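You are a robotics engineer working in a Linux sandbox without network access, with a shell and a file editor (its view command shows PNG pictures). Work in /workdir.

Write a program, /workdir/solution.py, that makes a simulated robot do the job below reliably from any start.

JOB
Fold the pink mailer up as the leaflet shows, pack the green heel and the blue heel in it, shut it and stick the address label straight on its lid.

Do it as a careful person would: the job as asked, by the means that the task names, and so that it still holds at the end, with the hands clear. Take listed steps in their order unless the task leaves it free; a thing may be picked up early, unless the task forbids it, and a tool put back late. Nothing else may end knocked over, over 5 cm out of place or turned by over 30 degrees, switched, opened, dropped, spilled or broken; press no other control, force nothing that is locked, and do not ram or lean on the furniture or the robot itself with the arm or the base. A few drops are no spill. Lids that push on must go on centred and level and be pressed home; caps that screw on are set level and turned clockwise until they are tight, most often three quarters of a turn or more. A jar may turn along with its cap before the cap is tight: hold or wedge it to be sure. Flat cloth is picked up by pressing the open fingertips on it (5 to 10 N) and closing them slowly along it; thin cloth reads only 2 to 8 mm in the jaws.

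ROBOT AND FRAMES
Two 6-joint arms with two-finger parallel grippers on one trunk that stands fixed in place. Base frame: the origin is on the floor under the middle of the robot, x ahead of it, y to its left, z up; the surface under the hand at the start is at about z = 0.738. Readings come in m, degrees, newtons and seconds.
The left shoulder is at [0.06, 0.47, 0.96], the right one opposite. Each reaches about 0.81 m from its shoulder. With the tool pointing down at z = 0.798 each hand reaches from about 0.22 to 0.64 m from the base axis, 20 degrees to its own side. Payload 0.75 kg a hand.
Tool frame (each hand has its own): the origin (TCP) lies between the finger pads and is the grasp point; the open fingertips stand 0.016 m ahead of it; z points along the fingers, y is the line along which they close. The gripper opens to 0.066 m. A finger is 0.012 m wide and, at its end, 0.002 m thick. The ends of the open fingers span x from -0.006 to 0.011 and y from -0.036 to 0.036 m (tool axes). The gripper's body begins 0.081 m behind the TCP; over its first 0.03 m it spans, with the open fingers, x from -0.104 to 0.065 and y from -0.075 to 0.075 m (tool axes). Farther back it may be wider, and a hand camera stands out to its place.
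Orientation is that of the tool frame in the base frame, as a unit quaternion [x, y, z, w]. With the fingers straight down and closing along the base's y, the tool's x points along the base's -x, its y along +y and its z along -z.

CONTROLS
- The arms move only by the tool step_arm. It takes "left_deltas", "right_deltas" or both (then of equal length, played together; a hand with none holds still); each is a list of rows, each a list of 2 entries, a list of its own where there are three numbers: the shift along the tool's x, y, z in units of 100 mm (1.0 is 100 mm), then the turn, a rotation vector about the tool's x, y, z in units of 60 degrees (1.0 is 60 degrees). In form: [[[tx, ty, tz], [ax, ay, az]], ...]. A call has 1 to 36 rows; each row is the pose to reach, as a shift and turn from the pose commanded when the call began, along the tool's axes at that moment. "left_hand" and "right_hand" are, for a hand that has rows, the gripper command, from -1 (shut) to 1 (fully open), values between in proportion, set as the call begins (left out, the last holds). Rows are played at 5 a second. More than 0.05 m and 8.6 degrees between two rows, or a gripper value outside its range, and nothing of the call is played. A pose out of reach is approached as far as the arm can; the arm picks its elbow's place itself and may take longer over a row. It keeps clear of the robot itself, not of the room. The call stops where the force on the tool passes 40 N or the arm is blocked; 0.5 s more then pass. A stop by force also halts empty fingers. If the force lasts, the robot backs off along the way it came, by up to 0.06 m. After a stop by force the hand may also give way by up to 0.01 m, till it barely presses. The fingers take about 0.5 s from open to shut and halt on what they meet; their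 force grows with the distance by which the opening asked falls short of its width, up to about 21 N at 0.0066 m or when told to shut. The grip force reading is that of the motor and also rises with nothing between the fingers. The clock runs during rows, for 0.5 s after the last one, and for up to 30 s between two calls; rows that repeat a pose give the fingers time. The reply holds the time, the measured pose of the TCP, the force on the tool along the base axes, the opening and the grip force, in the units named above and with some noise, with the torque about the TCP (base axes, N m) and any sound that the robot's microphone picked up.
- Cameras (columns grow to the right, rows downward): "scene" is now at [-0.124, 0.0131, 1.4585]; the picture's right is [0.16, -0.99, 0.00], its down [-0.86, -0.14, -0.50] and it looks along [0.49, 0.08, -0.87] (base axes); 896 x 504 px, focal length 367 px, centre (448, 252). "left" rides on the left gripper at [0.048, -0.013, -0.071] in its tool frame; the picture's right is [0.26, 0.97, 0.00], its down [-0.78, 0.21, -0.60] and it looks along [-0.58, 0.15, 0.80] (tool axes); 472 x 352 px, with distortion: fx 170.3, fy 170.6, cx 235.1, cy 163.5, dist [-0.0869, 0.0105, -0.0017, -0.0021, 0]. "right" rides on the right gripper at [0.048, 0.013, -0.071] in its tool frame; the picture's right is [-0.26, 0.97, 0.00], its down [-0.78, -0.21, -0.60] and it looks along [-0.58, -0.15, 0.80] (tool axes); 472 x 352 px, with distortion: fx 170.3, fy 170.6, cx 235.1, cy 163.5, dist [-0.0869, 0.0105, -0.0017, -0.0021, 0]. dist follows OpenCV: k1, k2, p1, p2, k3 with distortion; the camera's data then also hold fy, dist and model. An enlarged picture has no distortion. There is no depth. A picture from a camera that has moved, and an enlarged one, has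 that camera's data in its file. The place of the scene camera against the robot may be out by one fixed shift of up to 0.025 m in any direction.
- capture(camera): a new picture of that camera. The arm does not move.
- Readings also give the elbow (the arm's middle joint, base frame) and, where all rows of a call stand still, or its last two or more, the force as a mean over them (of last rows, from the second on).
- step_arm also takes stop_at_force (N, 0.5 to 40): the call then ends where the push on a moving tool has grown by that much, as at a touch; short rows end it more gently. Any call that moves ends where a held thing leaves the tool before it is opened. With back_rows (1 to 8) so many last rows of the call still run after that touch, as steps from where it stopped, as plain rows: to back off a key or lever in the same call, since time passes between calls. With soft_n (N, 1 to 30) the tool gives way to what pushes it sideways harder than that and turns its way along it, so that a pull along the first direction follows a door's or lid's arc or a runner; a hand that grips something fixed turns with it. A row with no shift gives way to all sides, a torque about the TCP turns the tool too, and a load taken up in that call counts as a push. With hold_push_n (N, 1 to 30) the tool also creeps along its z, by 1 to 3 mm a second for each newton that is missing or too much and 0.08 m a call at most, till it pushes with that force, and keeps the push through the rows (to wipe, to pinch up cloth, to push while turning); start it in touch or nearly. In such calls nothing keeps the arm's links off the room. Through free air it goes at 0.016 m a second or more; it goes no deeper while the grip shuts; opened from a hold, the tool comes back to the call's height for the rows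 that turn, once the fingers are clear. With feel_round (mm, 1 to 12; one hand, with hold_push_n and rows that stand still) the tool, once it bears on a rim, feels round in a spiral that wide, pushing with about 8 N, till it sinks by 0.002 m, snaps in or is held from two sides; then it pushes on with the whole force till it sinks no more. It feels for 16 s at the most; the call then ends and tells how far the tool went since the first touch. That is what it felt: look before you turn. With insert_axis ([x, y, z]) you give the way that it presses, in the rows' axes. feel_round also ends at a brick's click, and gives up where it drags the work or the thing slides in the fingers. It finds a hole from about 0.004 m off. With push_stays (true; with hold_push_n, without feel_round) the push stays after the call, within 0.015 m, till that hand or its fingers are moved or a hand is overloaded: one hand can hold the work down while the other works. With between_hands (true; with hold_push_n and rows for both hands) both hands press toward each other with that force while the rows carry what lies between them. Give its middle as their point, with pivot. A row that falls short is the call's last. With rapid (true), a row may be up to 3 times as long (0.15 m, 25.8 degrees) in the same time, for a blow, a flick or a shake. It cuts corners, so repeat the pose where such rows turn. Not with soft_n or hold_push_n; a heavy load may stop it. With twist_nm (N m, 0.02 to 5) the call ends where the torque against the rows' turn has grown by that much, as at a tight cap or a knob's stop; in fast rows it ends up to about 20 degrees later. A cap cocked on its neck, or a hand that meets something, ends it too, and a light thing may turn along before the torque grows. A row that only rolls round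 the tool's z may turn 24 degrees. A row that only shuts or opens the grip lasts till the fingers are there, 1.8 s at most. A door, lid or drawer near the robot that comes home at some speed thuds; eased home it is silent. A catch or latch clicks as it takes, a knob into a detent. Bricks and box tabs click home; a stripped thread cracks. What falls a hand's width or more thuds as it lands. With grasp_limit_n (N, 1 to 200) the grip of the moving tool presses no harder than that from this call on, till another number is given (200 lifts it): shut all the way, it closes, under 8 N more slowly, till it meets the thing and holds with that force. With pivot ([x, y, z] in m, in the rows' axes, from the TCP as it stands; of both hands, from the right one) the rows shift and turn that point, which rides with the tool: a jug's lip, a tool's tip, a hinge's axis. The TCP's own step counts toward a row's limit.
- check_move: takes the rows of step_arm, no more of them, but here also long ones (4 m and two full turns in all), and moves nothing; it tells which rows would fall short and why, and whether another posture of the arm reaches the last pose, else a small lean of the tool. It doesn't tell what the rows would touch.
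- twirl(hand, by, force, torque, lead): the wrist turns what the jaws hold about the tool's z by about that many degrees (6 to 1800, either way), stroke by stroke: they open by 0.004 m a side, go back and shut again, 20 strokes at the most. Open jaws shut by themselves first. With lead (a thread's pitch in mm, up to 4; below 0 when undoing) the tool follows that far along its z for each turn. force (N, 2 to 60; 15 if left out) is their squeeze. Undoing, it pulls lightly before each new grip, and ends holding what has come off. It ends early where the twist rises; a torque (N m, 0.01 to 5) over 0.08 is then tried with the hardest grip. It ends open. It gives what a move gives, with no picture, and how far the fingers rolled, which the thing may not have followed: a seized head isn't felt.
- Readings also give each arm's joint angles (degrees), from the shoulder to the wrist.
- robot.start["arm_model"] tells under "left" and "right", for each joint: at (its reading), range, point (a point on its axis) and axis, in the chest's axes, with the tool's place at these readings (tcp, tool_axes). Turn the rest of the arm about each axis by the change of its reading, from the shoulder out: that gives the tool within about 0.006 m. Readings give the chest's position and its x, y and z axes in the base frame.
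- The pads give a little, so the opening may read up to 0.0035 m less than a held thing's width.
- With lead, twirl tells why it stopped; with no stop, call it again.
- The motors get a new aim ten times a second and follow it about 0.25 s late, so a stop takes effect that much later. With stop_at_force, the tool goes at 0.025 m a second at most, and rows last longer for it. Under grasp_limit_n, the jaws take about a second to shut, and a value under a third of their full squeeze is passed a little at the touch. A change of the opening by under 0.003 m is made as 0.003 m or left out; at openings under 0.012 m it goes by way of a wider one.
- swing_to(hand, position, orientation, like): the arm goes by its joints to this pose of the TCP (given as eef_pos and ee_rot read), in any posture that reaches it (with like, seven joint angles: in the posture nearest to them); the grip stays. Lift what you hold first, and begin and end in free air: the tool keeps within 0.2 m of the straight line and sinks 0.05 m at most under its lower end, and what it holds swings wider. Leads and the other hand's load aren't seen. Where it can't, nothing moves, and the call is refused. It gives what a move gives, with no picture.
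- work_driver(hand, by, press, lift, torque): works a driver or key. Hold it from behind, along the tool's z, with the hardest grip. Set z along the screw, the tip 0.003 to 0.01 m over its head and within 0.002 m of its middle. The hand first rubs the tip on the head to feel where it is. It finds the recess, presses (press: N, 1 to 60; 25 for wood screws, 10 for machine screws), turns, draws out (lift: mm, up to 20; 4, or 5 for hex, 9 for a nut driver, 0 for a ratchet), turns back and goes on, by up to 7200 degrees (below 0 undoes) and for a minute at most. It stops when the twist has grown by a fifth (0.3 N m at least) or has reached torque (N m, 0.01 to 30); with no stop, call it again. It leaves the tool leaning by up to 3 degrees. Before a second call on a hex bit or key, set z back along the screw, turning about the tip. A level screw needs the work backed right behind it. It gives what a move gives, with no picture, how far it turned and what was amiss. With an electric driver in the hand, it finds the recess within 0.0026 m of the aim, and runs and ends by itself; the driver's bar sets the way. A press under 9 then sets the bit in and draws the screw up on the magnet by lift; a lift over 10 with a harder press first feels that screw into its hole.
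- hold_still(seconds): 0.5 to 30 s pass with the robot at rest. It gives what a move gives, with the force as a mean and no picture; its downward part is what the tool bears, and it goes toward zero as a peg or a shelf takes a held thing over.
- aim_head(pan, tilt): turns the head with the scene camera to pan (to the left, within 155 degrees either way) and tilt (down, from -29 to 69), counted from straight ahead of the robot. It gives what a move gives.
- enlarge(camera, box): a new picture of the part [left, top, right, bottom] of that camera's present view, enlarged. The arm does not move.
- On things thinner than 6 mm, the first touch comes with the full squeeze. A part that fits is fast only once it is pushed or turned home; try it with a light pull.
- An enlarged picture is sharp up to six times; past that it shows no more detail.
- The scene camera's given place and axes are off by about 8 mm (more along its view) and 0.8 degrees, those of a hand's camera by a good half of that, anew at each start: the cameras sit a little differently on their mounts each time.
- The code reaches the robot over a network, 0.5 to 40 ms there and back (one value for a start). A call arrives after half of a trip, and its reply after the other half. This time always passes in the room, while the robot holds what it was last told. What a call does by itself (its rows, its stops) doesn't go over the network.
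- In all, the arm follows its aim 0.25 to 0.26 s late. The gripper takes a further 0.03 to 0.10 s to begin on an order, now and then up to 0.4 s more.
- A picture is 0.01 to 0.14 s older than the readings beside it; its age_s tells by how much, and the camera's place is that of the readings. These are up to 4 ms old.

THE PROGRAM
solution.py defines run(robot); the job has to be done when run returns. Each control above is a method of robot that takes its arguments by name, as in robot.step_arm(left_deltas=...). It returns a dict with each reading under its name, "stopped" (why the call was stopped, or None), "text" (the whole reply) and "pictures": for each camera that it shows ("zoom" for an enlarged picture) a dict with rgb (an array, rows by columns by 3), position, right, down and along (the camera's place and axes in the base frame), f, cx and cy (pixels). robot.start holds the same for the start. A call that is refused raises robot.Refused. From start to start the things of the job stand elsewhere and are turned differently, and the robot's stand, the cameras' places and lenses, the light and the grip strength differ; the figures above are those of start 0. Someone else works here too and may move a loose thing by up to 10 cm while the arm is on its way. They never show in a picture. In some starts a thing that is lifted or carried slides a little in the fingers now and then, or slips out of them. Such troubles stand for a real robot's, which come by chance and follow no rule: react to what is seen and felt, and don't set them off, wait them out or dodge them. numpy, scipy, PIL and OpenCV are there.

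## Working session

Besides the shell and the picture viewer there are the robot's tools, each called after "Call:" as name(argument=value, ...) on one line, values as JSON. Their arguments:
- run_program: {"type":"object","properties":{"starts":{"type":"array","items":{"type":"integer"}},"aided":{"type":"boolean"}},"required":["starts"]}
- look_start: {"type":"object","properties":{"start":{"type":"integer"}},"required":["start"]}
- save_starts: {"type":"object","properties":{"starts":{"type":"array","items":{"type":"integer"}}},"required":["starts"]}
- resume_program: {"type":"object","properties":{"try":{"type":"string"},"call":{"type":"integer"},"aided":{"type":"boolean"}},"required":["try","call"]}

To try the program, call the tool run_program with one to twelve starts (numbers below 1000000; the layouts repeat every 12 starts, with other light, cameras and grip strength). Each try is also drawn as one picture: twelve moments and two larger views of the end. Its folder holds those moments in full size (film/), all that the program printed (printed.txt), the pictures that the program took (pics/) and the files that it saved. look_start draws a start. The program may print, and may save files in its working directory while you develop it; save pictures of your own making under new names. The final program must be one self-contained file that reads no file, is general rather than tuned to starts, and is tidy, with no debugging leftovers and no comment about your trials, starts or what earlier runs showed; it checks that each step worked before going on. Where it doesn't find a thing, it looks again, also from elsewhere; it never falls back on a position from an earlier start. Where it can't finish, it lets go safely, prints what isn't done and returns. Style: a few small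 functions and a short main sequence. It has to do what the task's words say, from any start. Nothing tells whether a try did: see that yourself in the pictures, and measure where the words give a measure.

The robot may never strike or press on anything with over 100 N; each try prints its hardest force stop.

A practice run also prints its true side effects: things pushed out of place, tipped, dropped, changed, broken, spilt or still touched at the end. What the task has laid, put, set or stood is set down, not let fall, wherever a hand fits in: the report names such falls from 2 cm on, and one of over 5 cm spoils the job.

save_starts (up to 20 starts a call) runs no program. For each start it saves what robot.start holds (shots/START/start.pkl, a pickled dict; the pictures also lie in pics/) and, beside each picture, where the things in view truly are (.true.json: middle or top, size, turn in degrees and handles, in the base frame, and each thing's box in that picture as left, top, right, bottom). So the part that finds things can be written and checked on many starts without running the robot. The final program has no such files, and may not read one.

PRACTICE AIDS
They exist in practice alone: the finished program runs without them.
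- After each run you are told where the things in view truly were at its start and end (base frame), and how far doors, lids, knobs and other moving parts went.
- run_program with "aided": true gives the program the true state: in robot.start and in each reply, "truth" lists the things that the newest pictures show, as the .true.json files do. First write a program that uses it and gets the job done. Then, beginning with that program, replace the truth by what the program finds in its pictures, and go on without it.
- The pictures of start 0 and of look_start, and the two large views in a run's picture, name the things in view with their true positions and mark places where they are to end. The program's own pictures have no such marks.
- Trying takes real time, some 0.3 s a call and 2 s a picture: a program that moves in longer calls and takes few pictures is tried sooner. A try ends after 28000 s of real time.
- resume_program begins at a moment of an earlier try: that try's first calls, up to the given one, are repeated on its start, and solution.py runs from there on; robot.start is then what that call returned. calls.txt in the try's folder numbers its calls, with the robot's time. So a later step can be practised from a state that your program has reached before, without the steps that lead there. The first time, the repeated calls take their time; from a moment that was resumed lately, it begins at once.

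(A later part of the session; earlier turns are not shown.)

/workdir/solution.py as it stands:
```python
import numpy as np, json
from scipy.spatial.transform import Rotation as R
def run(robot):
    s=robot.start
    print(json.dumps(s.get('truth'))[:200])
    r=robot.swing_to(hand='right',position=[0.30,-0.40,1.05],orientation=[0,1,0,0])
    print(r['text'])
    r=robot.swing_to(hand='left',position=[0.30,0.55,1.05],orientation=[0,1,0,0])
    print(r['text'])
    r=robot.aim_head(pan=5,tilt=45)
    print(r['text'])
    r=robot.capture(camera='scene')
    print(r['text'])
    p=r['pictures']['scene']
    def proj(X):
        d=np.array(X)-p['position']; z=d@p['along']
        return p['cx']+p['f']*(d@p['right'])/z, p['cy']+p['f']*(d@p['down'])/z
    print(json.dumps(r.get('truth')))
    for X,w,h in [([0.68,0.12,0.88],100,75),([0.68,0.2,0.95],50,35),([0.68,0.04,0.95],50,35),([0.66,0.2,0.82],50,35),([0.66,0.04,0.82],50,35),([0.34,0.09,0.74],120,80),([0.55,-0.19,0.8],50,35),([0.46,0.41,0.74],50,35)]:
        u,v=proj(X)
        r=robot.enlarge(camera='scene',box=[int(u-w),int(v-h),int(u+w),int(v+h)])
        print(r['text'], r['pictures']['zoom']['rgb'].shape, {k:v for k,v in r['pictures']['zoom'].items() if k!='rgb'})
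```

Call:
run_program(starts=[0], aided=true)

```text
start 0: the program ran to its end; ended at 5 s after 12 calls; force stops 0; side effects: none; picture: runs/002_start0/film.png
truly, at the start (base frame, m): pink mailer middle [0.304, 0.075, 0.739], turned -66.0 degrees; green heel middle [0.401, 0.393, 0.747], turned 170.0 degrees; pink mailer inside top [0.308, 0.076, 0.741], turned -66.0 degrees; blue heel middle [0.52, 0.429, 0.747], turned -83.0 degrees; address label middle [0.539, -0.195, 0.813], turned -77.0 degrees; pink mailer right front ear middle [0.272, -0.058, 0.739], turned to -0.0 degrees (shut 90.0, open 0.0); pink mailer left lid wing middle [0.418, 0.233, 0.739], turned to 0.0 degrees (shut 90.0, open 0.0); pink mailer left back ear middle [0.336, 0.208, 0.739], turned to 0.0 degrees (shut 90.0, open 0.0); pink mailer right outer wall middle [0.352, -0.034, 0.739], turned to -0.0 degrees (shut 90.0, open 0.0); pink mailer front wall middle [0.227, 0.041, 0.739], turned to 0.0 degrees (shut 90.0, open 0.0); pink mailer right wall top middle [0.366, -0.065, 0.739], turned to 0.0 degrees (shut 90.0, open 0.0); pink mailer right inner wall middle [0.38, -0.096, 0.739], turned to 0.0 degrees (shut 90.0, open 0.0); pink mailer left inner wall middle [0.229, 0.245, 0.739], turned to 0.0 degrees (shut 90.0, open 0.0); pink mailer left wall top middle [0.243, 0.214, 0.739], turned to 0.0 degrees (shut 90.0, open 0.0); pink mailer left outer wall middle [0.256, 0.184, 0.739], turned to -0.0 degrees (shut 90.0, open 0.0); pink mailer right back ear middle [0.424, 0.009, 0.739], turned to 0.0 degrees (shut 90.0, open 0.0)
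truly, at the end (base frame, m): pink mailer middle [0.304, 0.075, 0.739], turned -66.0 degrees; green heel middle [0.401, 0.393, 0.747], turned 170.0 degrees; pink mailer inside top [0.308, 0.076, 0.741], turned -66.0 degrees; blue heel middle [0.52, 0.429, 0.747], turned -83.0 degrees; address label middle [0.539, -0.195, 0.813], turned -77.0 degrees; long divider middle [0.38, -0.431, 0.755], turned 1.0 degrees; medium bare heel middle [0.265, -0.357, 0.747], turned 71.0 degrees; long divider middle [0.381, -0.461, 0.755], turned 1.0 degrees; large bare heel middle [0.37, -0.356, 0.749], turned -74.0 degrees; short divider middle [0.381, -0.491, 0.755], turned 1.0 degrees; divider rack middle [0.381, -0.476, 0.745], turned -89.0 degrees; short divider middle [0.381, -0.521, 0.755], turned 1.0 degrees; small bare heel middle [0.475, -0.355, 0.746], turned -119.0 degrees; pink mailer left inner wall middle [0.229, 0.245, 0.739], turned to 0.0 degrees (shut 90.0, open 0.0); pink mailer right inner wall middle [0.38, -0.096, 0.739], turned to 0.0 degrees (shut 90.0, open 0.0); yellow batch ticket middle [0.558, -0.639, 0.773], turned -89.0 degrees
truly, parts that move: pink mailer right front ear turns from 90 (shut) to 0 (open) degrees: -0 at the start, -0 to -0 on the way, -0 at the end; pink mailer left lid wing turns from 90 (shut) to 0 (open) degrees: 0 at the start, 0 to 0 on the way, 0 at the end; pink mailer left back ear turns from 90 (shut) to 0 (open) degrees: 0 at the start, 0 to 0 on the way, 0 at the end; pink mailer right outer wall turns from 90 (shut) to 0 (open) degrees: -0 at the start, -0 to -0 on the way, -0 at the end; pink mailer front wall turns from 90 (shut) to 0 (open) degrees: 0 at the start, 0 to 0 on the way, 0 at the end; pink mailer right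 wall top turns from 90 (shut) to 0 (open) degrees: 0 at the start, 0 to 0 on the way, 0 at the end; pink mailer right inner wall turns from 90 (shut) to 0 (open) degrees: 0 at the start, 0 to 0 on the way, 0 at the end; pink mailer left inner wall turns from 90 (shut) to 0 (open) degrees: 0 at the start, 0 to 0 on the way, 0 at the end
": [0.558, -0.639, 0.773], "size": [0.066, 0.002, 0.055], "yaw": -89.0, "tilt": 0, "foot_top_z": [0.746, 0.801]}]
3.36 times; it has an f, cx and cy of its own (504, 896, 3) {'position': array([-0.1009,  0.0094,  1.4841]), 'right': array([ 0.0886, -0.9961,  0.    ]), 'down': array([-0.7034, -0.0625, -0.708 ]), 'along': array([ 0.7052,  0.0627, -0.7062]), 'f': 1232.7, 'cx': 501.8, 'cy': 413.3, 'age_s': 0.025}
7.20 times; it has an f, cx and cy of its own (504, 896, 3) {'position': array([-0.1009,  0.0094,  1.4841]), 'right': array([ 0.0886, -0.9961,  0.    ]), 'down': array([-0.7034, -0.0625, -0.708 ]), 'along': array([ 0.7053,  0.0627, -0.7062]), 'f': 2641.5, 'cx': 793.6, 'cy': 770.4, 'age_s': 0.021}
7.20 times; it has an f, cx and cy of its own (504, 896, 3) {'position': array([-0.1009,  0.0094,  1.4841]), 'right': array([ 0.0885, -0.9961,  0.    ]), 'down': array([-0.7034, -0.0625, -0.708 ]), 'along': array([ 0.7053,  0.0627, -0.7062]), 'f': 2641.5, 'cx': 340.0, 'cy': 748.8, 'age_s': 0.018}
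7.20 times; it has an f, cx and cy of its own (504, 896, 3) {'position': array([-0.1009,  0.0094,  1.4841]), 'right': array([ 0.0885, -0.9961,  0.    ]), 'down': array([-0.7034, -0.0625, -0.7081]), 'along': array([ 0.7053,  0.0627, -0.7062]), 'f': 2641.5, 'cx': 772.0, 'cy': 453.6, 'age_s': 0.048}
7.20 times; it has an f, cx and cy of its own (504, 896, 3) {'position': array([-0.1009,  0.0094,  1.4841]), 'right': array([ 0.0885, -0.9961,  0.    ]), 'down': array([-0.7034, -0.0625, -0.7081]), 'along': array([ 0.7053,  0.0627, -0.7062]), 'f': 2641.5, 'cx': 354.4, 'cy': 432.0, 'age_s': 0.035}
3.15 times; it has an f, cx and cy of its own (504, 896, 3) {'position': array([-0.1009,  0.0094,  1.4841]), 'right': array([ 0.0885, -0.9961,  0.    ]), 'down': array([-0.7034, -0.0625, -0.7081]), 'along': array([ 0.7053,  0.0627, -0.7061]), 'f': 1155.7, 'cx': 504.7, 'cy': -37.8, 'age_s': 0.041}
7.20 times; it has an f, cx and cy of its own (504, 896, 3) {'position': array([-0.1009,  0.0094,  1.4841]), 'right': array([ 0.0885, -0.9961,  0.    ]), 'down': array([-0.7034, -0.0625, -0.7081]), 'along': array([ 0.7053,  0.0627, -0.7061]), 'f': 2641.5, 'cx': -279.2, 'cy': 144.0, 'age_s': 0.038}
7.20 times; it has an f, cx and cy of its own (504, 896, 3) {'position': array([-0.1009,  0.0094,  1.4841]), 'right': array([ 0.0885, -0.9961,  0.    ]), 'down': array([-0.7034, -0.0625, -0.7081]), 'along': array([ 0.7053,  0.0627, -0.7061]), 'f': 2641.5, 'cx': 1427.2, 'cy': -43.2, 'age_s': 0.035}
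```

```bash
cd /workdir; ls -R runs/002_start0 | head -70; cat runs/002_start0/calls.txt; head -c 3000 runs/002_start0/printed.txt
```

```text
runs/002_start0:
calls.txt
film
film.png
pics
printed.txt
solution.py

runs/002_start0/film:
00_0s.png
01_0s.png
02_5s.png
03_5s.png
04_5s.png
05_5s.png
06_5s.png
07_5s.png
08_5s.png
09_5s.png
10_5s.png
11_5s.png

runs/002_start0/pics:
000_left.json
000_left.png
000_right.json
000_right.png
000_scene.json
000_scene.png
005_scene.json
005_scene.png
006_zoom.json
006_zoom.png
007_zoom.json
007_zoom.png
008_zoom.json
008_zoom.png
009_zoom.json
009_zoom.png
010_zoom.json
010_zoom.png
011_zoom.json
011_zoom.png
012_zoom.json
012_zoom.png
013_zoom.json
013_zoom.png
1 2.2 s swing_to
2 3.9 s swing_to
3 5.1 s aim_head
4 5.1 s capture
5 5.1 s enlarge
6 5.1 s enlarge
7 5.2 s enlarge
8 5.2 s enlarge
9 5.2 s enlarge
10 5.3 s enlarge
11 5.3 s enlarge
12 5.3 s enlarge
[{"name": "pink mailer", "centre": [0.304, 0.075, 0.739], "size": [0.176, 0.108, 0.003], "yaw": -66.0, "tilt": 0, "foot_top_z": [0.738, 0.741]}, {"name": "green heel", "centre": [0.401, 0.393, 0.747],
clock: 2.2
left_eef_pos: [0.3542, 0.2922, 1.0534]
left_ee_rot: [0.001, 1.0, 0.005, -0.003]
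left_ft_force: [0.6, 0.0, 0.6]
left_moment: [-0.03, 0.04, -0.01]
left_width: 0.0659
left_grip_force: 0.0
left_joint angles: [31.3, -2.5, 0.0, 94.3, -0.3, 88.9, 31.2]
left_elbow: [0.1, 0.446, 1.2619]
right_eef_pos: [0.302, -0.3984, 1.0444]
right_ee_rot: [-0.001, 1.0, -0.004, -0.012]
right_ft_force: [4.9, 1.7, 2.3]
right_moment: [-0.03, 0.22, -0.03]
right_width: 0.0659
right_grip_force: 0.1
right_joint angles: [16.5, -19.1, 0.0, 112.7, 0.0, 87.9, 16.3]
right_elbow: [0.0201, -0.4821, 1.263]
chest position: [0.0002, -0.0, 0.9601]
chest axes: [[1.0, 0.0, 0.0], [0.0, 1.0, 0.0], [0.0, 0.0, 1.0]]
head pan, tilt: [9.0, 60.3]
clock: 3.9
left_eef_pos: [0.3025, 0.5491, 1.044]
left_ee_rot: [0.0, 1.0, -0.003, -0.013]
left_ft_force: [5.2, 1.7, 1.7]
left_moment: [-0.06, 0.08, 0.01]
left_width: 0.0659
left_grip_force: 0.1
left_joint angles: [-18.0, -18.5, 0.0, 112.3, -0.1, 87.8, -18.1]
left_elbow: [0.023, 0.4581, 1.263]
right_eef_pos: [0.3017, -0.3986, 1.0443]
right_ee_rot: [-0.001, 1.0, -0.004, -0.012]
right_ft_force: [4.4, 2.3, 2.7]
right_moment: [-0.02, 0.13, 0.0]
right_width: 0.0659
right_grip_force: 0.0
right_joint angles: [16.4, -19.2, 0.0, 112.8, 0.0, 87.9, 16.3]
right_elbow: [0.0201, -0.4821, 1.263]
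chest position: [0.0002, -0.0, 0.9601]
chest axes: [[1.0, 0.0001, 0.0], [-0.0001, 1.0, 0.0], [0.0, 0.0, 1.0]]
head pan, tilt: [9.0, 60.3]
clock: 5.1
left_eef_pos: [0.3023, 0.5493, 1.0438]
left_ee_rot: [0.0, 1.0, -0.004, -0.013]
left_ft_force: [4.6, 1.5, 1.8]
left_moment: [-0.06, 0.04, 0.01]
left_width: 0.0659
left_grip_force: 0.0
left_joint angles: [-18.1, -18.5, 0.0, 112.3, -0.1, 87.8, -18.1]
left_elbow: [0.023, 0.4581, 1.263]
right_eef_pos: [0.3017, -0.3986, 1.0443]
right_ee_rot: [-0.001, 1.0, -0.004, -0.012]
right_ft_force: [5.2, 1.7, 3.0]
right_moment: [0.01, 0.16, 0.0]
right_width: 0.0659
right_grip_force: 0.0
right_joint angles: [16.4, -19.2, 0.0, 112.8, 0.0, 87.9, 16.3]
right_elbow: [0.0201, -0.4821, 1.263]
chest position: [0.0002, -0.0, 0.9601]
chest axes: [[1.0, 0.0, 0.0], [0.0, 1.0, 0.0], [0.0, 0.0, 1.0]]
head pan, tilt: [5.1, 44.9]
taken
[{"name": "pink mailer", "centre": [0.304, 0.075, 0.739], "size": [0.176, 0.108, 0.003], "yaw": -66.0, "tilt": 0, "foot_top_z": [0.738, 0.741]}, {"name": "green heel", "centre": [0.401, 0.393, 0.747], "size": [0.055, 0.047, 0.019], "yaw": 170.0, "tilt": 0, "foot_top_z": [0.738, 0.757]}, {"name": "pink mailer inside", "top": [0.308, 0.076, 0.741], "size": [0.132, 0.081], "yaw": -66.0}, {"name": "blue heel", "centre": [0.52, 0.429, 0.747], "size": [0.055, 0.047, 0.019], "yaw": -83.0, "tilt": 0, "foot_top_z": [0.738, 0.757]}, {"name": "address label", "centre": [0.539, -0.195, 0.813], "size": [0.085, 0.07, 0.0], "yaw": -77.0, "tilt"
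```

View /workdir/runs/002_start0/pics/006_zoom.png

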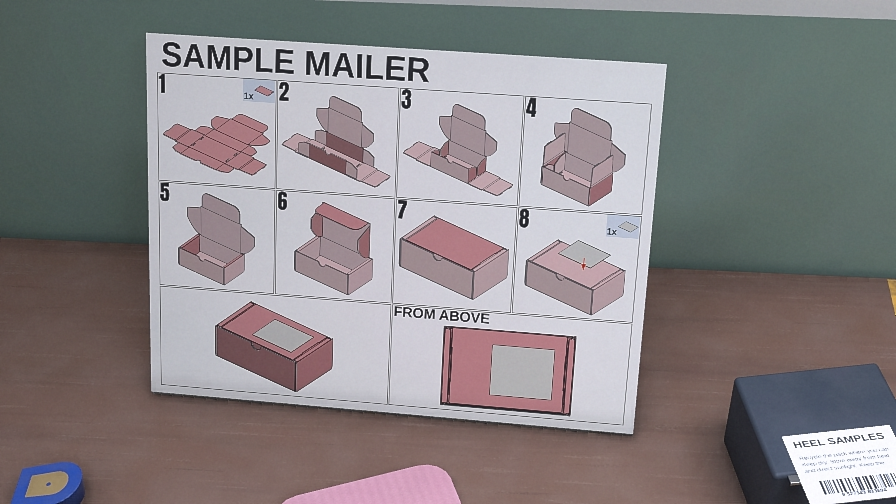

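View /workdir/runs/002_start0/pics/007_zoom.png

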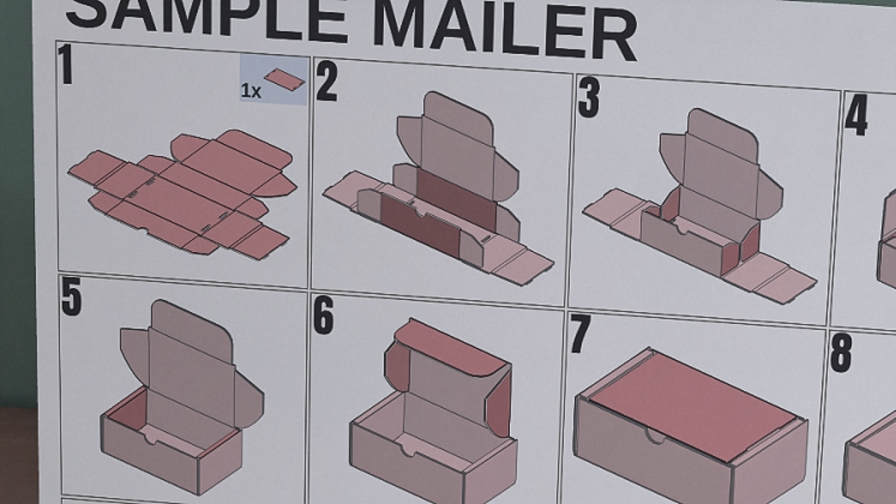

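View /workdir/runs/002_start0/pics/008_zoom.png

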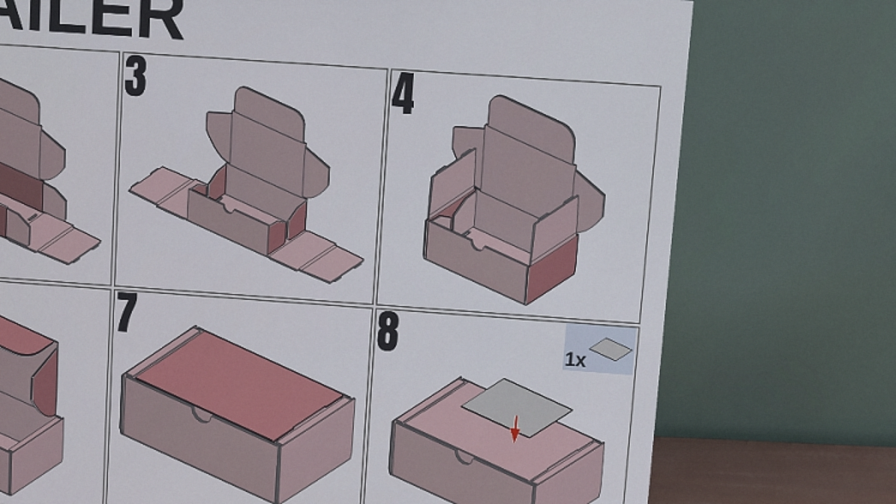

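View /workdir/runs/002_start0/pics/010_zoom.png

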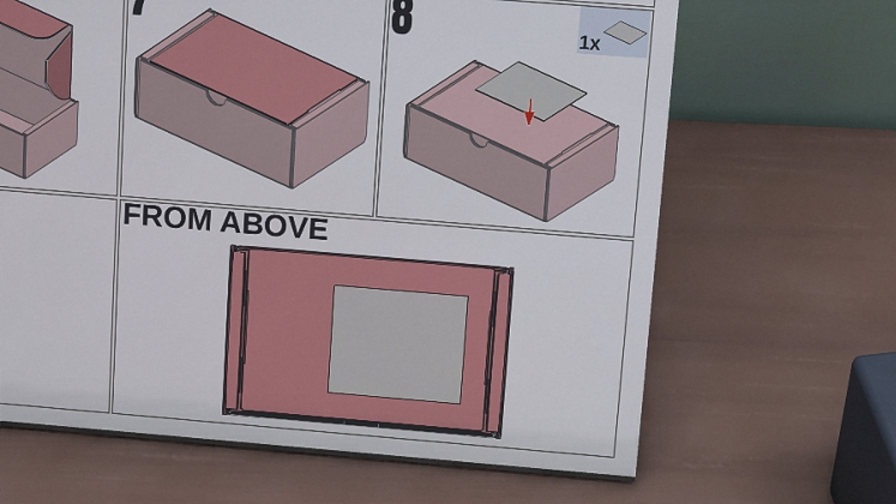

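View /workdir/runs/002_start0/pics/011_zoom.png

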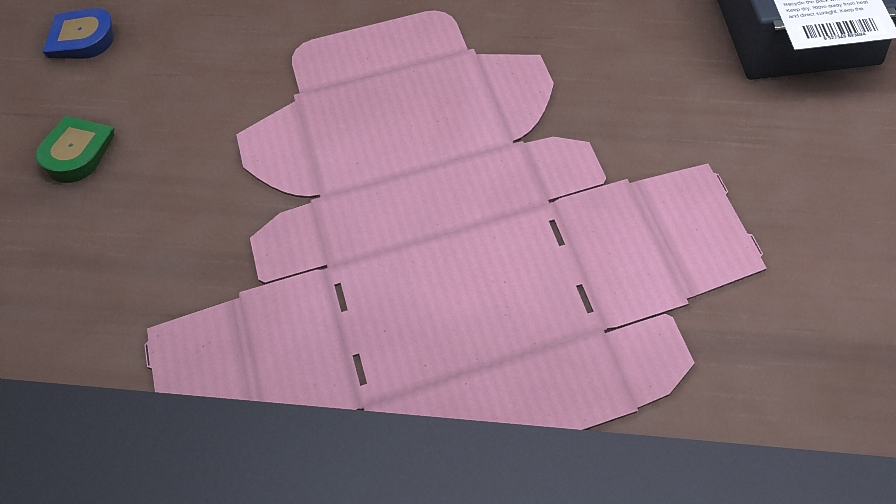

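View /workdir/runs/002_start0/pics/012_zoom.png

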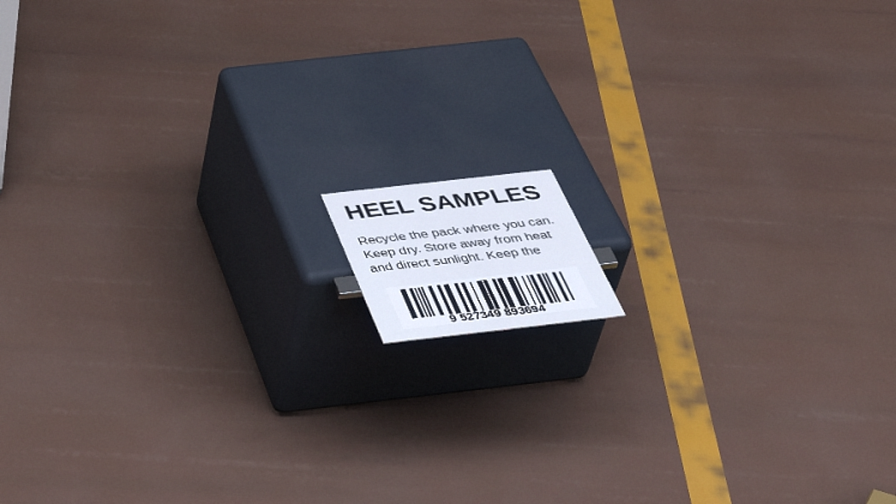

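View /workdir/runs/002_start0/film.png

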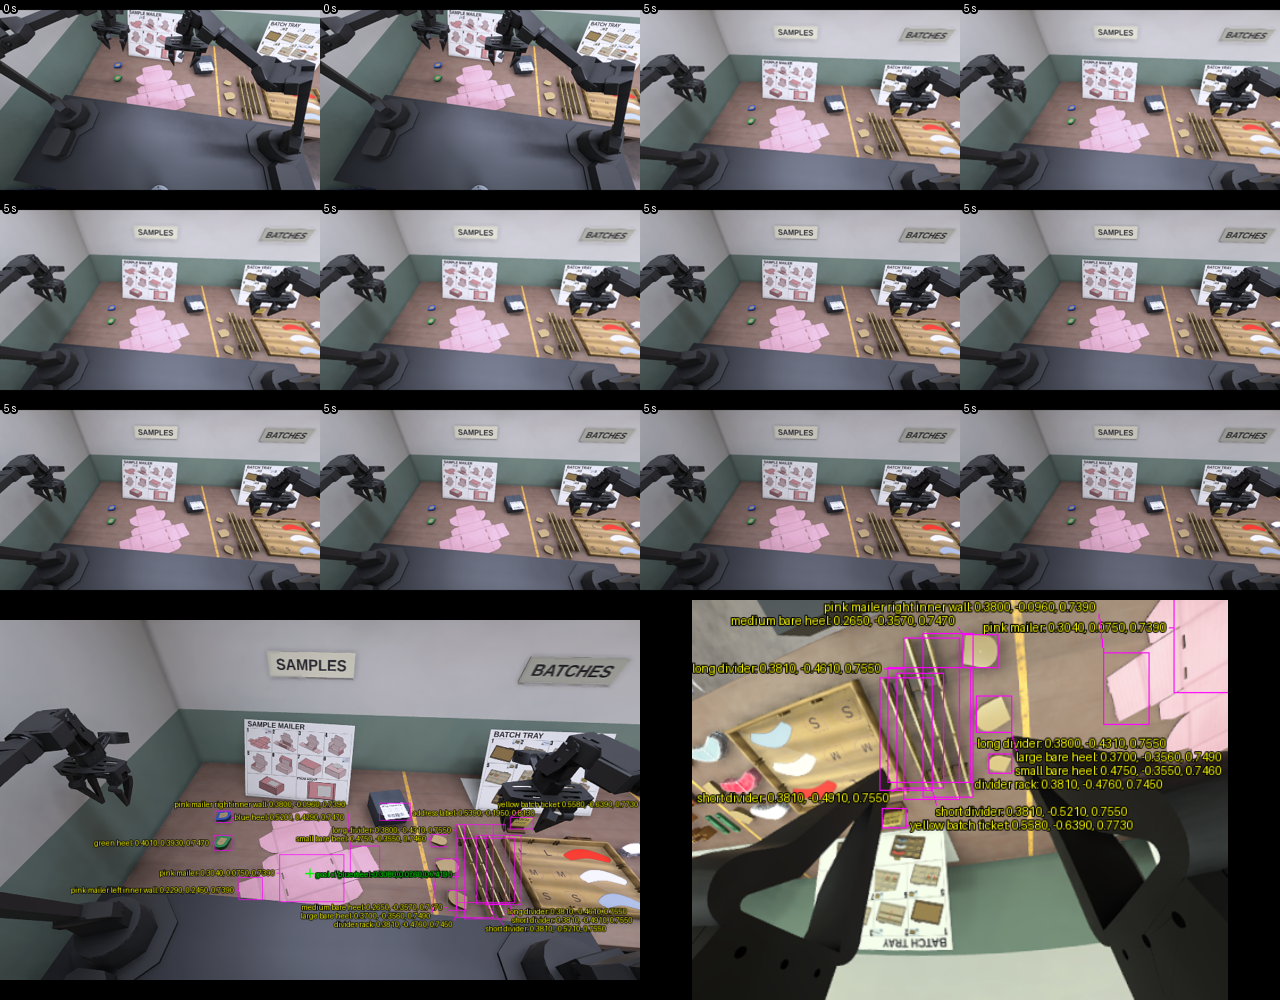

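```bash
cd /workdir; cat > geo.py <<'EOF'
import json, numpy as np, collections
np.set_printoptions(precision=1, suppress=True)
acc=collections.defaultdict(lambda: collections.defaultdict(list))
for s in range(12):
    seen={}
    for c in ['scene','left','right']:
        for t in json.load(open(f'shots/{s}/pics/000_{c}.true.json'))['things']:
            seen.setdefault(t['name'],t)
    m=seen['pink mailer']; c=np.array(m['centre'])
    # refine yaw
    y=np.radians(m['yaw'])
    a=seen.get('pink mailer right inner wall'); 
    v=np.array(a['centre'])-c; y=np.arctan2(v[1],v[0])
    Rm=np.array([[np.cos(y),-np.sin(y),0],[np.sin(y),np.cos(y),0],[0,0,1]])
    for n,t in seen.items():
        if n.startswith('pink'):
            for k in ['centre','pivot','top']:
                if k in t: acc[n][k].append(Rm.T@(np.array(t[k])-c)*1000)
            if 'handles' in t: acc[n]['h'].append(Rm.T@(np.array(t['handles'][0])-c)*1000)
            if 'axis' in t: acc[n]['axis'].append(Rm.T@np.array(t['axis']))
        else:
            print(s,n,Rm.T@(np.array(t['centre'])-c)*1000, round(t['yaw']-np.degrees(y)))
for n in sorted(acc):
    print(n, len(acc[n].get('centre',[])), {k:np.mean(v,0) for k,v in acc[n].items()})
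EOF
python3 geo.py | sed 's/array//g'
```

```text
0 green heel [-251.2  217.8    8. ] 236
0 blue heel [-235.8  341.2    8. ] -17
0 address label [342.2 105.1  74. ] -11
1 green heel [-177.6  205.     8. ] 96
1 blue heel [-200.5  127.9    8. ] 5
1 address label [319.9  86.4  74. ] 2
1 label feeder [318.  134.7  36. ] 2
2 green heel [-171.3  239.1    8. ] 188
2 blue heel [-267.9  160.6    8. ] 138
2 address label [356.  189.9  74. ] 3
2 label feeder [353.7 237.9  36. ] 3
3 green heel [-343.2  -62.1    8. ] 97
3 blue heel [-247.9  138.     8. ] 119
3 address label [200.1 143.8  74. ] -17
3 label feeder [214.4 189.7  36. ] -17
4 green heel [-286.4  -12.8    8. ] -41
4 blue heel [-213.7  144.2    8. ] -85
4 address label [286.9  84.1  74. ] -5
5 green heel [-268.2   61.1    8. ] -71
5 blue heel [-194.3  194.8    8. ] 49
5 address label [433.2  39.3  74. ] -4
6 green heel [-276.    94.2    8. ] 70
6 blue heel [-197.6  233.8    8. ] 171
6 address label [284.6 -31.7  74. ] -48
7 green heel [-164.7  243.     8. ] 246
7 blue heel [-190.9  142.3    8. ] -29
7 address label [344.7  45.1  74. ] -9
7 label feeder [352.1  92.6  36. ] -9
8 green heel [-274.6   60.4    8. ] -5
8 blue heel [-289.   -30.7    8. ] 62
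8 address label [363.   71.1  74. ] -23
9 green heel [-289.9  279.9    8. ] 138
9 blue heel [-159.3  255.4    8. ] 176
9 address label [350.5  11.1  74. ] -46
9 label feeder [385.4  43.8  36. ] -46
10 green heel [-300.4   62.6    8. ] 121
10 blue heel [-135.4  111.1   10. ] 160
10 address label [345.8 198.5  74. ] 31
11 green heel [-262.  -114.5    8. ] 118
11 blue heel [-326.1  -62.6    8. ] 218
11 address label [242.1 244.6  74. ] 39
pink mailer 12 {'centre': ([0., 0., 0.])}
pink mailer back wall 8 {'centre': ([ 0.3, 84.8,  0. ]), 'pivot': ([ 0.1, 54.1,  0. ]), 'axis': ([ 1., -0.,  0.])}
pink mailer front wall 10 {'centre': ([ -0.1, -84. ,   0. ]), 'pivot': ([  0., -54.,   0.]), 'axis': ([-1.,  0.,  0.])}
pink mailer inside 0 {'top': ([0.2, 4. , 1.4])}
pink mailer left back ear 7 {'centre': ([-108.6,   83.3,    0. ]), 'pivot': ([-84.8,  85.4,   0. ]), 'h': ([-126.7,   79.4,    0. ]), 'axis': ([0., 1., 0.])}
pink mailer left front ear 2 {'centre': ([-108.8,  -82.8,    0. ]), 'pivot': ([-84.9, -84.9,   0. ]), 'h': ([-127.6,  -79.2,    0. ]), 'axis': ([-0.,  1.,  0.])}
pink mailer left inner wall 8 {'centre': ([-186.1,    0. ,    0. ]), 'pivot': ([-156. ,   -0.1,    0. ]), 'h': ([-208.2,    0.2,    0. ]), 'axis': ([0., 1., 0.])}
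pink mailer left lid wing 4 {'centre': ([-99.2, 167.6,   0. ]), 'pivot': ([-77., 166.,   0.]), 'h': ([-120.8,  178.4,    0. ]), 'axis': ([-0.,  1.,  0.])}
pink mailer left outer wall 6 {'centre': ([-119. ,    0.2,    0. ]), 'pivot': ([-88.1,   0.2,   0. ]), 'axis': ([0., 1., 0.])}
pink mailer left wall top 6 {'centre': ([-152.5,    0.2,    0. ]), 'pivot': ([-149.2,    0.1,    0. ]), 'axis': ([0., 1., 0.])}
pink mailer lid 7 {'centre': ([  0.2, 167.8,   0. ]), 'pivot': ([  0.2, 115.3,   0. ]), 'axis': ([ 1., -0.,  0.])}
pink mailer right back ear 11 {'centre': ([109. ,  83.2,   0. ]), 'pivot': ([85.1, 85.4,  0. ]), 'h': ([127. ,  79.2,   0. ]), 'axis': ([-0., -1.,  0.])}
pink mailer right front ear 12 {'centre': ([108.6, -83.1,   0. ]), 'pivot': ([ 84.9, -85.2,   0. ]), 'h': ([126.8, -79.2,   0. ]), 'axis': ([-0., -1.,  0.])}
pink mailer right inner wall 12 {'centre': ([186.,   0.,   0.]), 'pivot': ([155.9,  -0.1,   0. ]), 'h': ([208.5,  -0.1,   0. ]), 'axis': ([-0., -1.,  0.])}
pink mailer right lid wing 9 {'centre': ([ 99.6, 167.9,   0. ]), 'pivot': ([ 76.9, 165.8,   0. ]), 'h': ([121.1, 178.6,   0. ]), 'axis': ([-0., -1.,  0.])}
pink mailer right outer wall 12 {'centre': ([119.2,   0. ,   0. ]), 'pivot': ([88.4,  0.1,  0. ]), 'axis': ([-0., -1.,  0.])}
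pink mailer right wall top 12 {'centre': ([152.9,  -0. ,   0. ]), 'pivot': ([149.3,   0.1,   0. ]), 'axis': ([-0., -1.,  0.])}
pink mailer tuck flap 1 {'centre': ([ -0.5, 246.8,   0. ]), 'pivot': ([ -0.4, 219.9,   0. ]), 'h': ([  0.6, 266. ,   0. ]), 'axis': ([1., 0., 0.])}
```

```bash
cd /workdir; pip list 2>/dev/null | head -30; mkdir -p dev; cat > dev/base0.py <<'EOF'
import numpy as np, json, time, pickle, cv2
from scipy.spatial.transform import Rotation as R
np.set_printoptions(precision=4, suppress=True, linewidth=200)

def frame(z, y):
    z=np.array(z,float); z/=np.linalg.norm(z); y=np.array(y,float); y-=z*(y@z); y/=np.linalg.norm(y)
    return np.column_stack([np.cross(y,z),y,z])
def proj(p,X):
    d=np.array(X)-p['position']; z=d@p['along']
    return p['cx']+p['f']*(d@p['right'])/z, p['cy']+p['f']*(d@p['down'])/z
EOF
cat dev/base0.py > solution.py; cat >> solution.py <<'EOF'
def run(robot):
    def sw(h,p,M):
        t=time.time()
        r=robot.swing_to(hand=h,position=list(map(float,p)),orientation=R.from_matrix(M).as_quat().tolist())
        print(h,p,r[h+'_eef_pos'],r[h+'_joint angles'],time.time()-t)
        return r
    sw('left',[0.30,0.55,1.05],frame([0,0,-1],[0,1,0]))
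    r=robot.aim_head(pan=0,tilt=45)
    p=robot.capture(camera='scene')['pictures']['scene']
    def zoom(X,w):
        u,v=proj(p,X); h=w*504/896
        t=time.time()
        r=robot.enlarge(camera='scene',box=[int(u-w),int(v-h),int(u+w),int(v+h)])
        print('zoom',time.time()-t)
    cam=p['position']; a=p['along']
    P=np.array([0.33,0.0,1.05])
    for M in [frame([0,1,0],p['down']),frame([0,1,0],-a),frame([0,1,0],a)]:
        try:
            sw('right',P,M); zoom(P-0.06*M[:,2],110)
        except robot.Refused as e: print(e)
    t=time.time()
    r=robot.step_arm(right_deltas=[[[0,0,0],[0,0,0]]]*3,right_hand=-1)
    print(r['text'],list(r['pictures']),time.time()-t)
    zoom(P-0.06*M[:,2],110)
    sw('right',P,frame([0,1,0],p['down'])); zoom(P-0.04*M[:,2],60)
    r=robot.check_move(right_deltas=[[[0,0,0],[0,0,0]],[[0,0,9],[0,0,0]]])
    print(r)
    sw('right',[0.36,0.0,0.95],frame([-0.5,0,-0.86],[0,1,0]))
    t=time.time()
    r=robot.step_arm(right_deltas=[[[0,0,0],[0,0,0]]]*36,right_hand=1)
    print(r['text'],list(r['pictures']),time.time()-t)
    r=robot.capture(camera='right')
    r=robot.enlarge(camera='right',box=[0,0,472,352])
    print(r['text'], {k:v for k,v in r['pictures']['zoom'].items() if k!='rgb'},r['pictures']['zoom']['rgb'].shape)
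    print([t['name'] for t in r['truth']])
    print([m for m in dir(robot) if not m.startswith('_')])
EOF
```

```text
(no output)
```

Call:
run_program(starts=[0], aided=true)

```text
start 0: the program crashed; ended at 15 s after 15 calls; force stops 0; side effects: none; picture: runs/003_start0/film.png
truly, at the start (base frame, m): pink mailer middle [0.304, 0.075, 0.739], turned -66.0 degrees; green heel middle [0.401, 0.393, 0.747], turned 170.0 degrees; pink mailer inside top [0.308, 0.076, 0.741], turned -66.0 degrees; blue heel middle [0.52, 0.429, 0.747], turned -83.0 degrees; address label middle [0.539, -0.195, 0.813], turned -77.0 degrees; pink mailer right front ear middle [0.272, -0.058, 0.739], turned to -0.0 degrees (shut 90.0, open 0.0); pink mailer left lid wing middle [0.418, 0.233, 0.739], turned to 0.0 degrees (shut 90.0, open 0.0); pink mailer left back ear middle [0.336, 0.208, 0.739], turned to 0.0 degrees (shut 90.0, open 0.0); pink mailer right outer wall middle [0.352, -0.034, 0.739], turned to -0.0 degrees (shut 90.0, open 0.0); pink mailer front wall middle [0.227, 0.041, 0.739], turned to 0.0 degrees (shut 90.0, open 0.0); pink mailer right wall top middle [0.366, -0.065, 0.739], turned to 0.0 degrees (shut 90.0, open 0.0); pink mailer right inner wall middle [0.38, -0.096, 0.739], turned to 0.0 degrees (shut 90.0, open 0.0); pink mailer left inner wall middle [0.229, 0.245, 0.739], turned to 0.0 degrees (shut 90.0, open 0.0); pink mailer left wall top middle [0.243, 0.214, 0.739], turned to 0.0 degrees (shut 90.0, open 0.0); pink mailer left outer wall middle [0.256, 0.184, 0.739], turned to -0.0 degrees (shut 90.0, open 0.0); pink mailer right back ear middle [0.424, 0.009, 0.739], turned to 0.0 degrees (shut 90.0, open 0.0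)
truly, at the end (base frame, m): pink mailer middle [0.304, 0.075, 0.739], turned -66.0 degrees; green heel middle [0.401, 0.393, 0.747], turned 170.0 degrees; pink mailer inside top [0.308, 0.076, 0.741], turned -66.0 degrees; blue heel middle [0.52, 0.429, 0.747], turned -83.0 degrees; address label middle [0.539, -0.195, 0.813], turned -77.0 degrees; pink mailer right outer wall middle [0.352, -0.034, 0.739], turned to -0.0 degrees (shut 90.0, open 0.0); pink mailer right front ear middle [0.272, -0.058, 0.739], turned to -0.0 degrees (shut 90.0, open 0.0); pink mailer right wall top middle [0.366, -0.065, 0.739], turned to 0.0 degrees (shut 90.0, open 0.0); pink mailer right back ear middle [0.424, 0.009, 0.739], turned to 0.0 degrees (shut 90.0, open 0.0); pink mailer front wall middle [0.227, 0.041, 0.739], turned to 0.0 degrees (shut 90.0, open 0.0); pink mailer right inner wall middle [0.38, -0.096, 0.739], turned to 0.0 degrees (shut 90.0, open 0.0); pink mailer back wall middle [0.382, 0.109, 0.739], turned to -0.0 degrees (shut 90.0, open 0.0); pink mailer right lid wing middle [0.498, 0.052, 0.739], turned to 0.0 degrees (shut 90.0, open 0.0); pink mailer left outer wall middle [0.256, 0.184, 0.739], turned to -0.0 degrees (shut 90.0, open 0.0); pink mailer lid middle [0.458, 0.142, 0.739], turned to -0.0 degrees (shut 90.0, open 0.0); pink mailer left front ear middle [0.184, 0.141, 0.739], turned to -0.0 degrees (shut 90.0, open 0.0)
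truly, parts that move: pink mailer right front ear turns from 90 (shut) to 0 (open) degrees: -0 at the start, -0 to -0 on the way, -0 at the end; pink mailer left lid wing turns from 90 (shut) to 0 (open) degrees: 0 at the start, 0 to 0 on the way, 0 at the end; pink mailer left back ear turns from 90 (shut) to 0 (open) degrees: 0 at the start, 0 to 0 on the way, 0 at the end; pink mailer right outer wall turns from 90 (shut) to 0 (open) degrees: -0 at the start, -0 to -0 on the way, -0 at the end; pink mailer front wall turns from 90 (shut) to 0 (open) degrees: 0 at the start, 0 to 0 on the way, 0 at the end; pink mailer right wall top turns from 90 (shut) to 0 (open) degrees: 0 at the start, 0 to 0 on the way, 0 at the end; pink mailer right inner wall turns from 90 (shut) to 0 (open) degrees: 0 at the start, 0 to 0 on the way, 0 at the end; pink mailer left inner wall turns from 90 (shut) to 0 (open) degrees: 0 at the start, 0 to 0 on the way, 0 at the end
2, 0.739], 'now': 0.0, 'shut_open': [90.0, 0.0]}, {'name': 'pink mailer right back ear', 'centre': [0.424, 0.009, 0.739], 'handles': [[0.428, -0.009, 0.739]], 'moves': 'turns', 'axis': [-0.91, -0.4, 0.0], 'pivot': [0.417, 0.031, 0.739], 'now': 0.0, 'shut_open': [90.0, 0.0]}, {'name': 'pink mailer front wall', 'centre': [0.227, 0.041, 0.739], 'moves': 'turns', 'axis': [-0.4, 0.91, 0.0], 'pivot': [0.255, 0.053, 0.739], 'now': 0.0, 'shut_open': [90.0, 0.0]}, {'name': 'pink mailer right inner wall', 'centre': [0.38, -0.096, 0.739], 'handles': [[0.389, -0.116, 0.739]], 'moves': 'turns', 'axis': [-0.91, -0.4, 0.0], 'pivot': [0.367, -0.068, 0.739], 'now': 0.0, 'shut_open': [90.0, 0.0]}, {'name': 'pink mailer back wall', 'centre': [0.382, 0.109, 0.739], 'moves': 'turns', 'axis': [0.4, -0.91, 0.0], 'pivot': [0.354, 0.097, 0.739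], 'now': -0.0, 'shut_open': [90.0, 0.0]}, {'name': 'pink mailer right lid wing', 'centre': [0.498, 0.052, 0.739], 'handles': [[0.516, 0.036, 0.739]], 'moves': 'turns', 'axis': [-0.91, -0.4, 0.0], 'pivot': [0.487, 0.071, 0.739], 'now': 0.0, 'shut_open': [90.0, 0.0]}, {'name': 'pink mailer left outer wall', 'centre': [0.256, 0.184, 0.739], 'moves': 'turns', 'axis': [0.91, 0.4, 0.0], 'pivot': [0.269, 0.155, 0.739], 'now': -0.0, 'shut_open': [90.0, 0.0]}, {'name': 'pink mailer lid', 'centre': [0.458, 0.142, 0.739], 'moves': 'turns', 'axis': [0.4, -0.91, 0.0], 'pivot': [0.41, 0.121, 0.739], 'now': -0.0, 'shut_open': [90.0, 0.0]}, {'name': 'pink mailer left front ear', 'centre': [0.184, 0.141, 0.739], 'handles': [[0.181, 0.159, 0.739]], 'moves': 'turns', 'axis': [0.91, 0.4, 0.0], 'pivot': [0.192, 0.118, 0.739], 'now': -0.0, 'shut_open': [90.0, 0.0]}], 'pictures': {}}
Traceback (most recent call last):
  File "solution.py", line 38, in run
    sw('right',[0.36,0.0,0.95],frame([-0.5,0,-0.86],[0,1,0]))
    ~~^^^^^^^^^^^^^^^^^^^^^^^^^^^^^^^^^^^^^^^^^^^^^^^^^^^^^^^
  File "solution.py", line 14, in sw
    r=robot.swing_to(hand=h,position=list(map(float,p)),orientation=R.from_matrix(M).as_quat().tolist())
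Refused: it found no way there; nothing moved
```

View /workdir/pics/m.png

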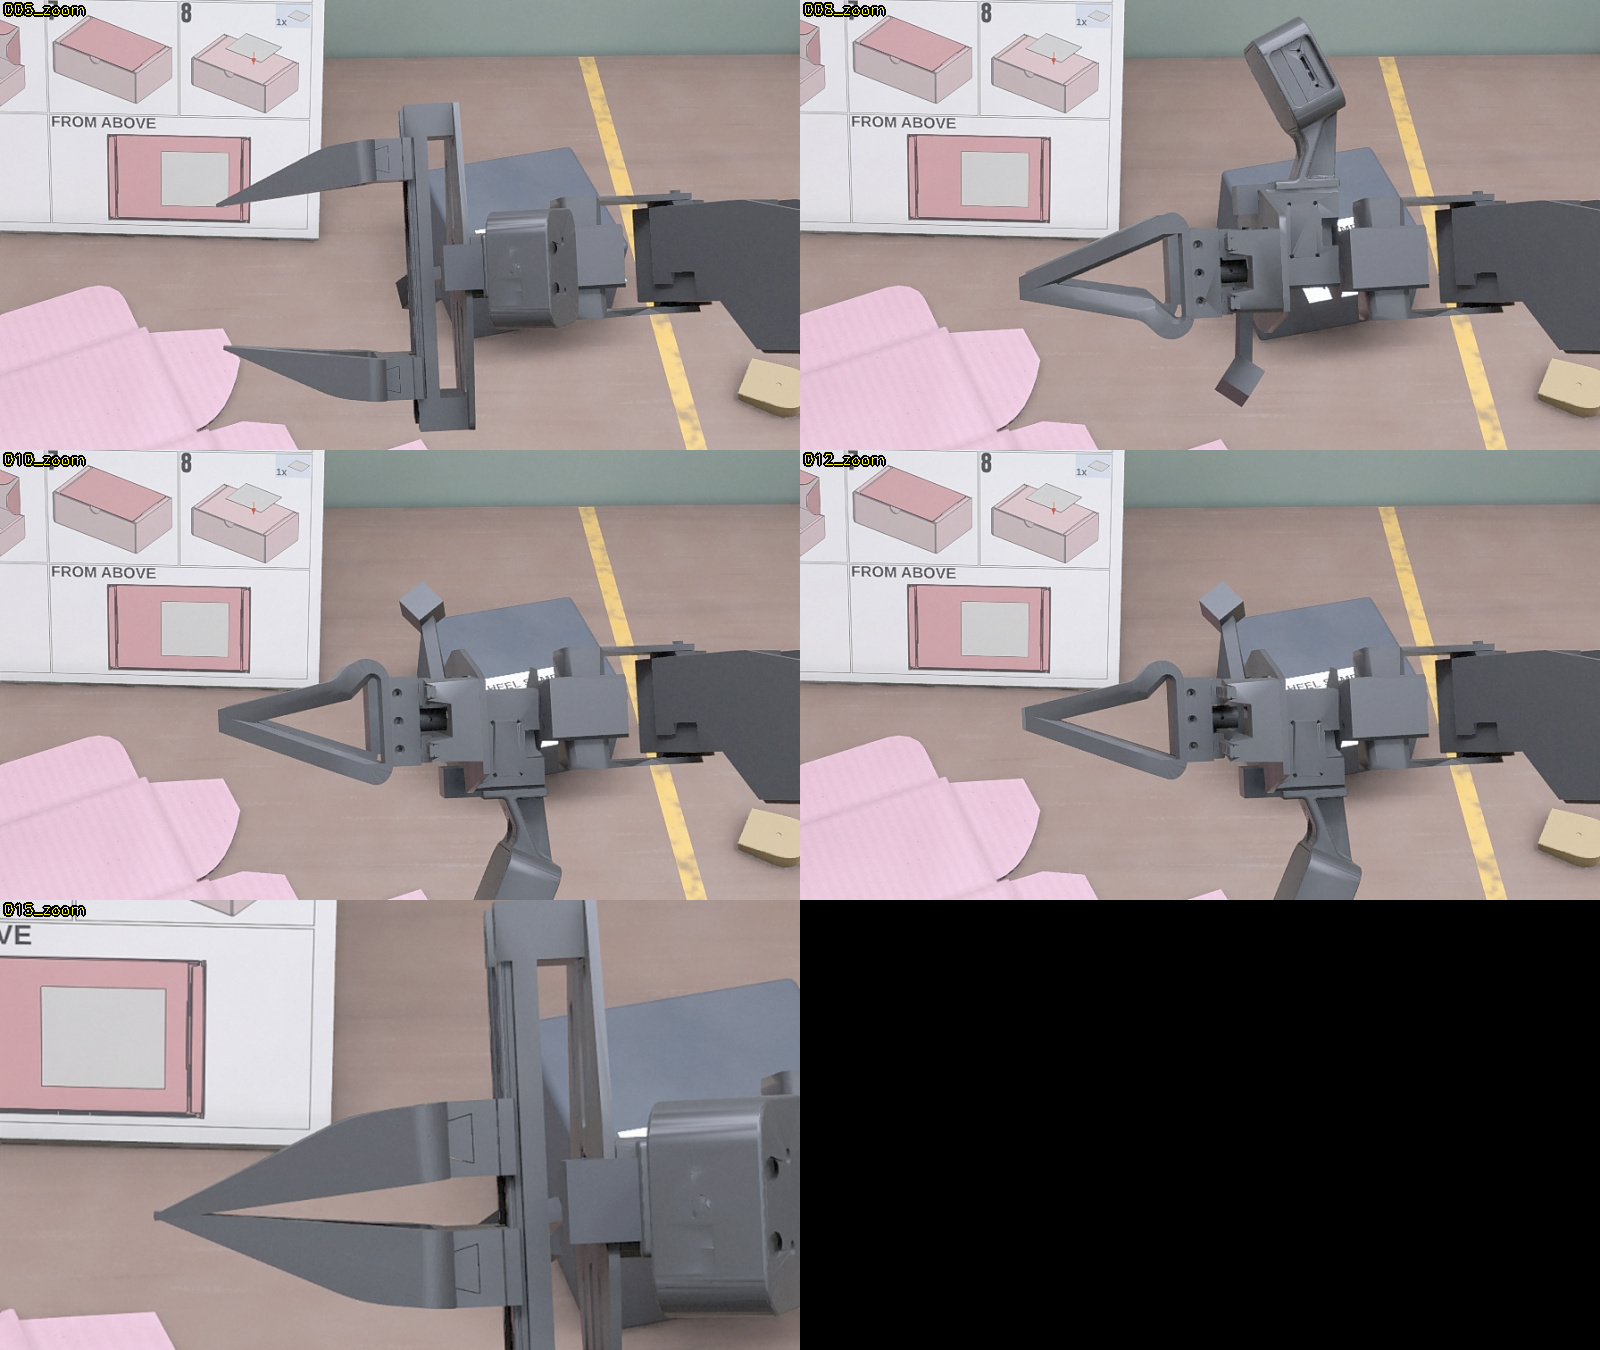

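```bash
cd /workdir; cat > dev/rect.py <<'EOF'
import cv2, json, numpy as np
im=cv2.imread('runs/002_start0/pics/011_zoom.png'); p=json.load(open('runs/002_start0/pics/011_zoom.json'))
# hand-picked: crease ends / corners (top face) -> homography
y=np.radians(-66.3); c=np.array([0.304,0.075,0.741])
Rm=np.array([[np.cos(y),-np.sin(y),0],[np.sin(y),np.cos(y),0],[0,0,1]])
s=3.0
X,Y=np.meshgrid((np.arange(1500)-750)/s,(900-np.arange(1320))/s)
P=np.stack([X,Y,0*X],-1)/1000@Rm.T+c
d=P-np.array(p['position']); z=d@p['along']
u=p['cx']+p['f']*(d@p['right'])/z; v=p['cy']+p['f']*(d@p['down'])/z
o=cv2.remap(im,u.astype(np.float32),v.astype(np.float32),cv2.INTER_CUBIC)
for k in range(-240,241,20):
    cv2.line(o,(int(750+k*s),0),(int(750+k*s),1320),(0,255,0) if k%100==0 else (90,130,90),1); cv2.putText(o,str(k),(int(750+k*s)+2,12),0,0.4,(0,255,255),1)
for k in range(-140,301,20):
    cv2.line(o,(0,int(900-k*s)),(1500,int(900-k*s)),(0,255,0) if k%100==0 else (90,130,90),1); cv2.putText(o,str(k),(2,int(900-k*s)-2),0,0.4,(0,255,255),1)
cv2.imwrite('pics/m.png',o)
EOF
python3 dev/rect.py
```

```text
(no output)
```

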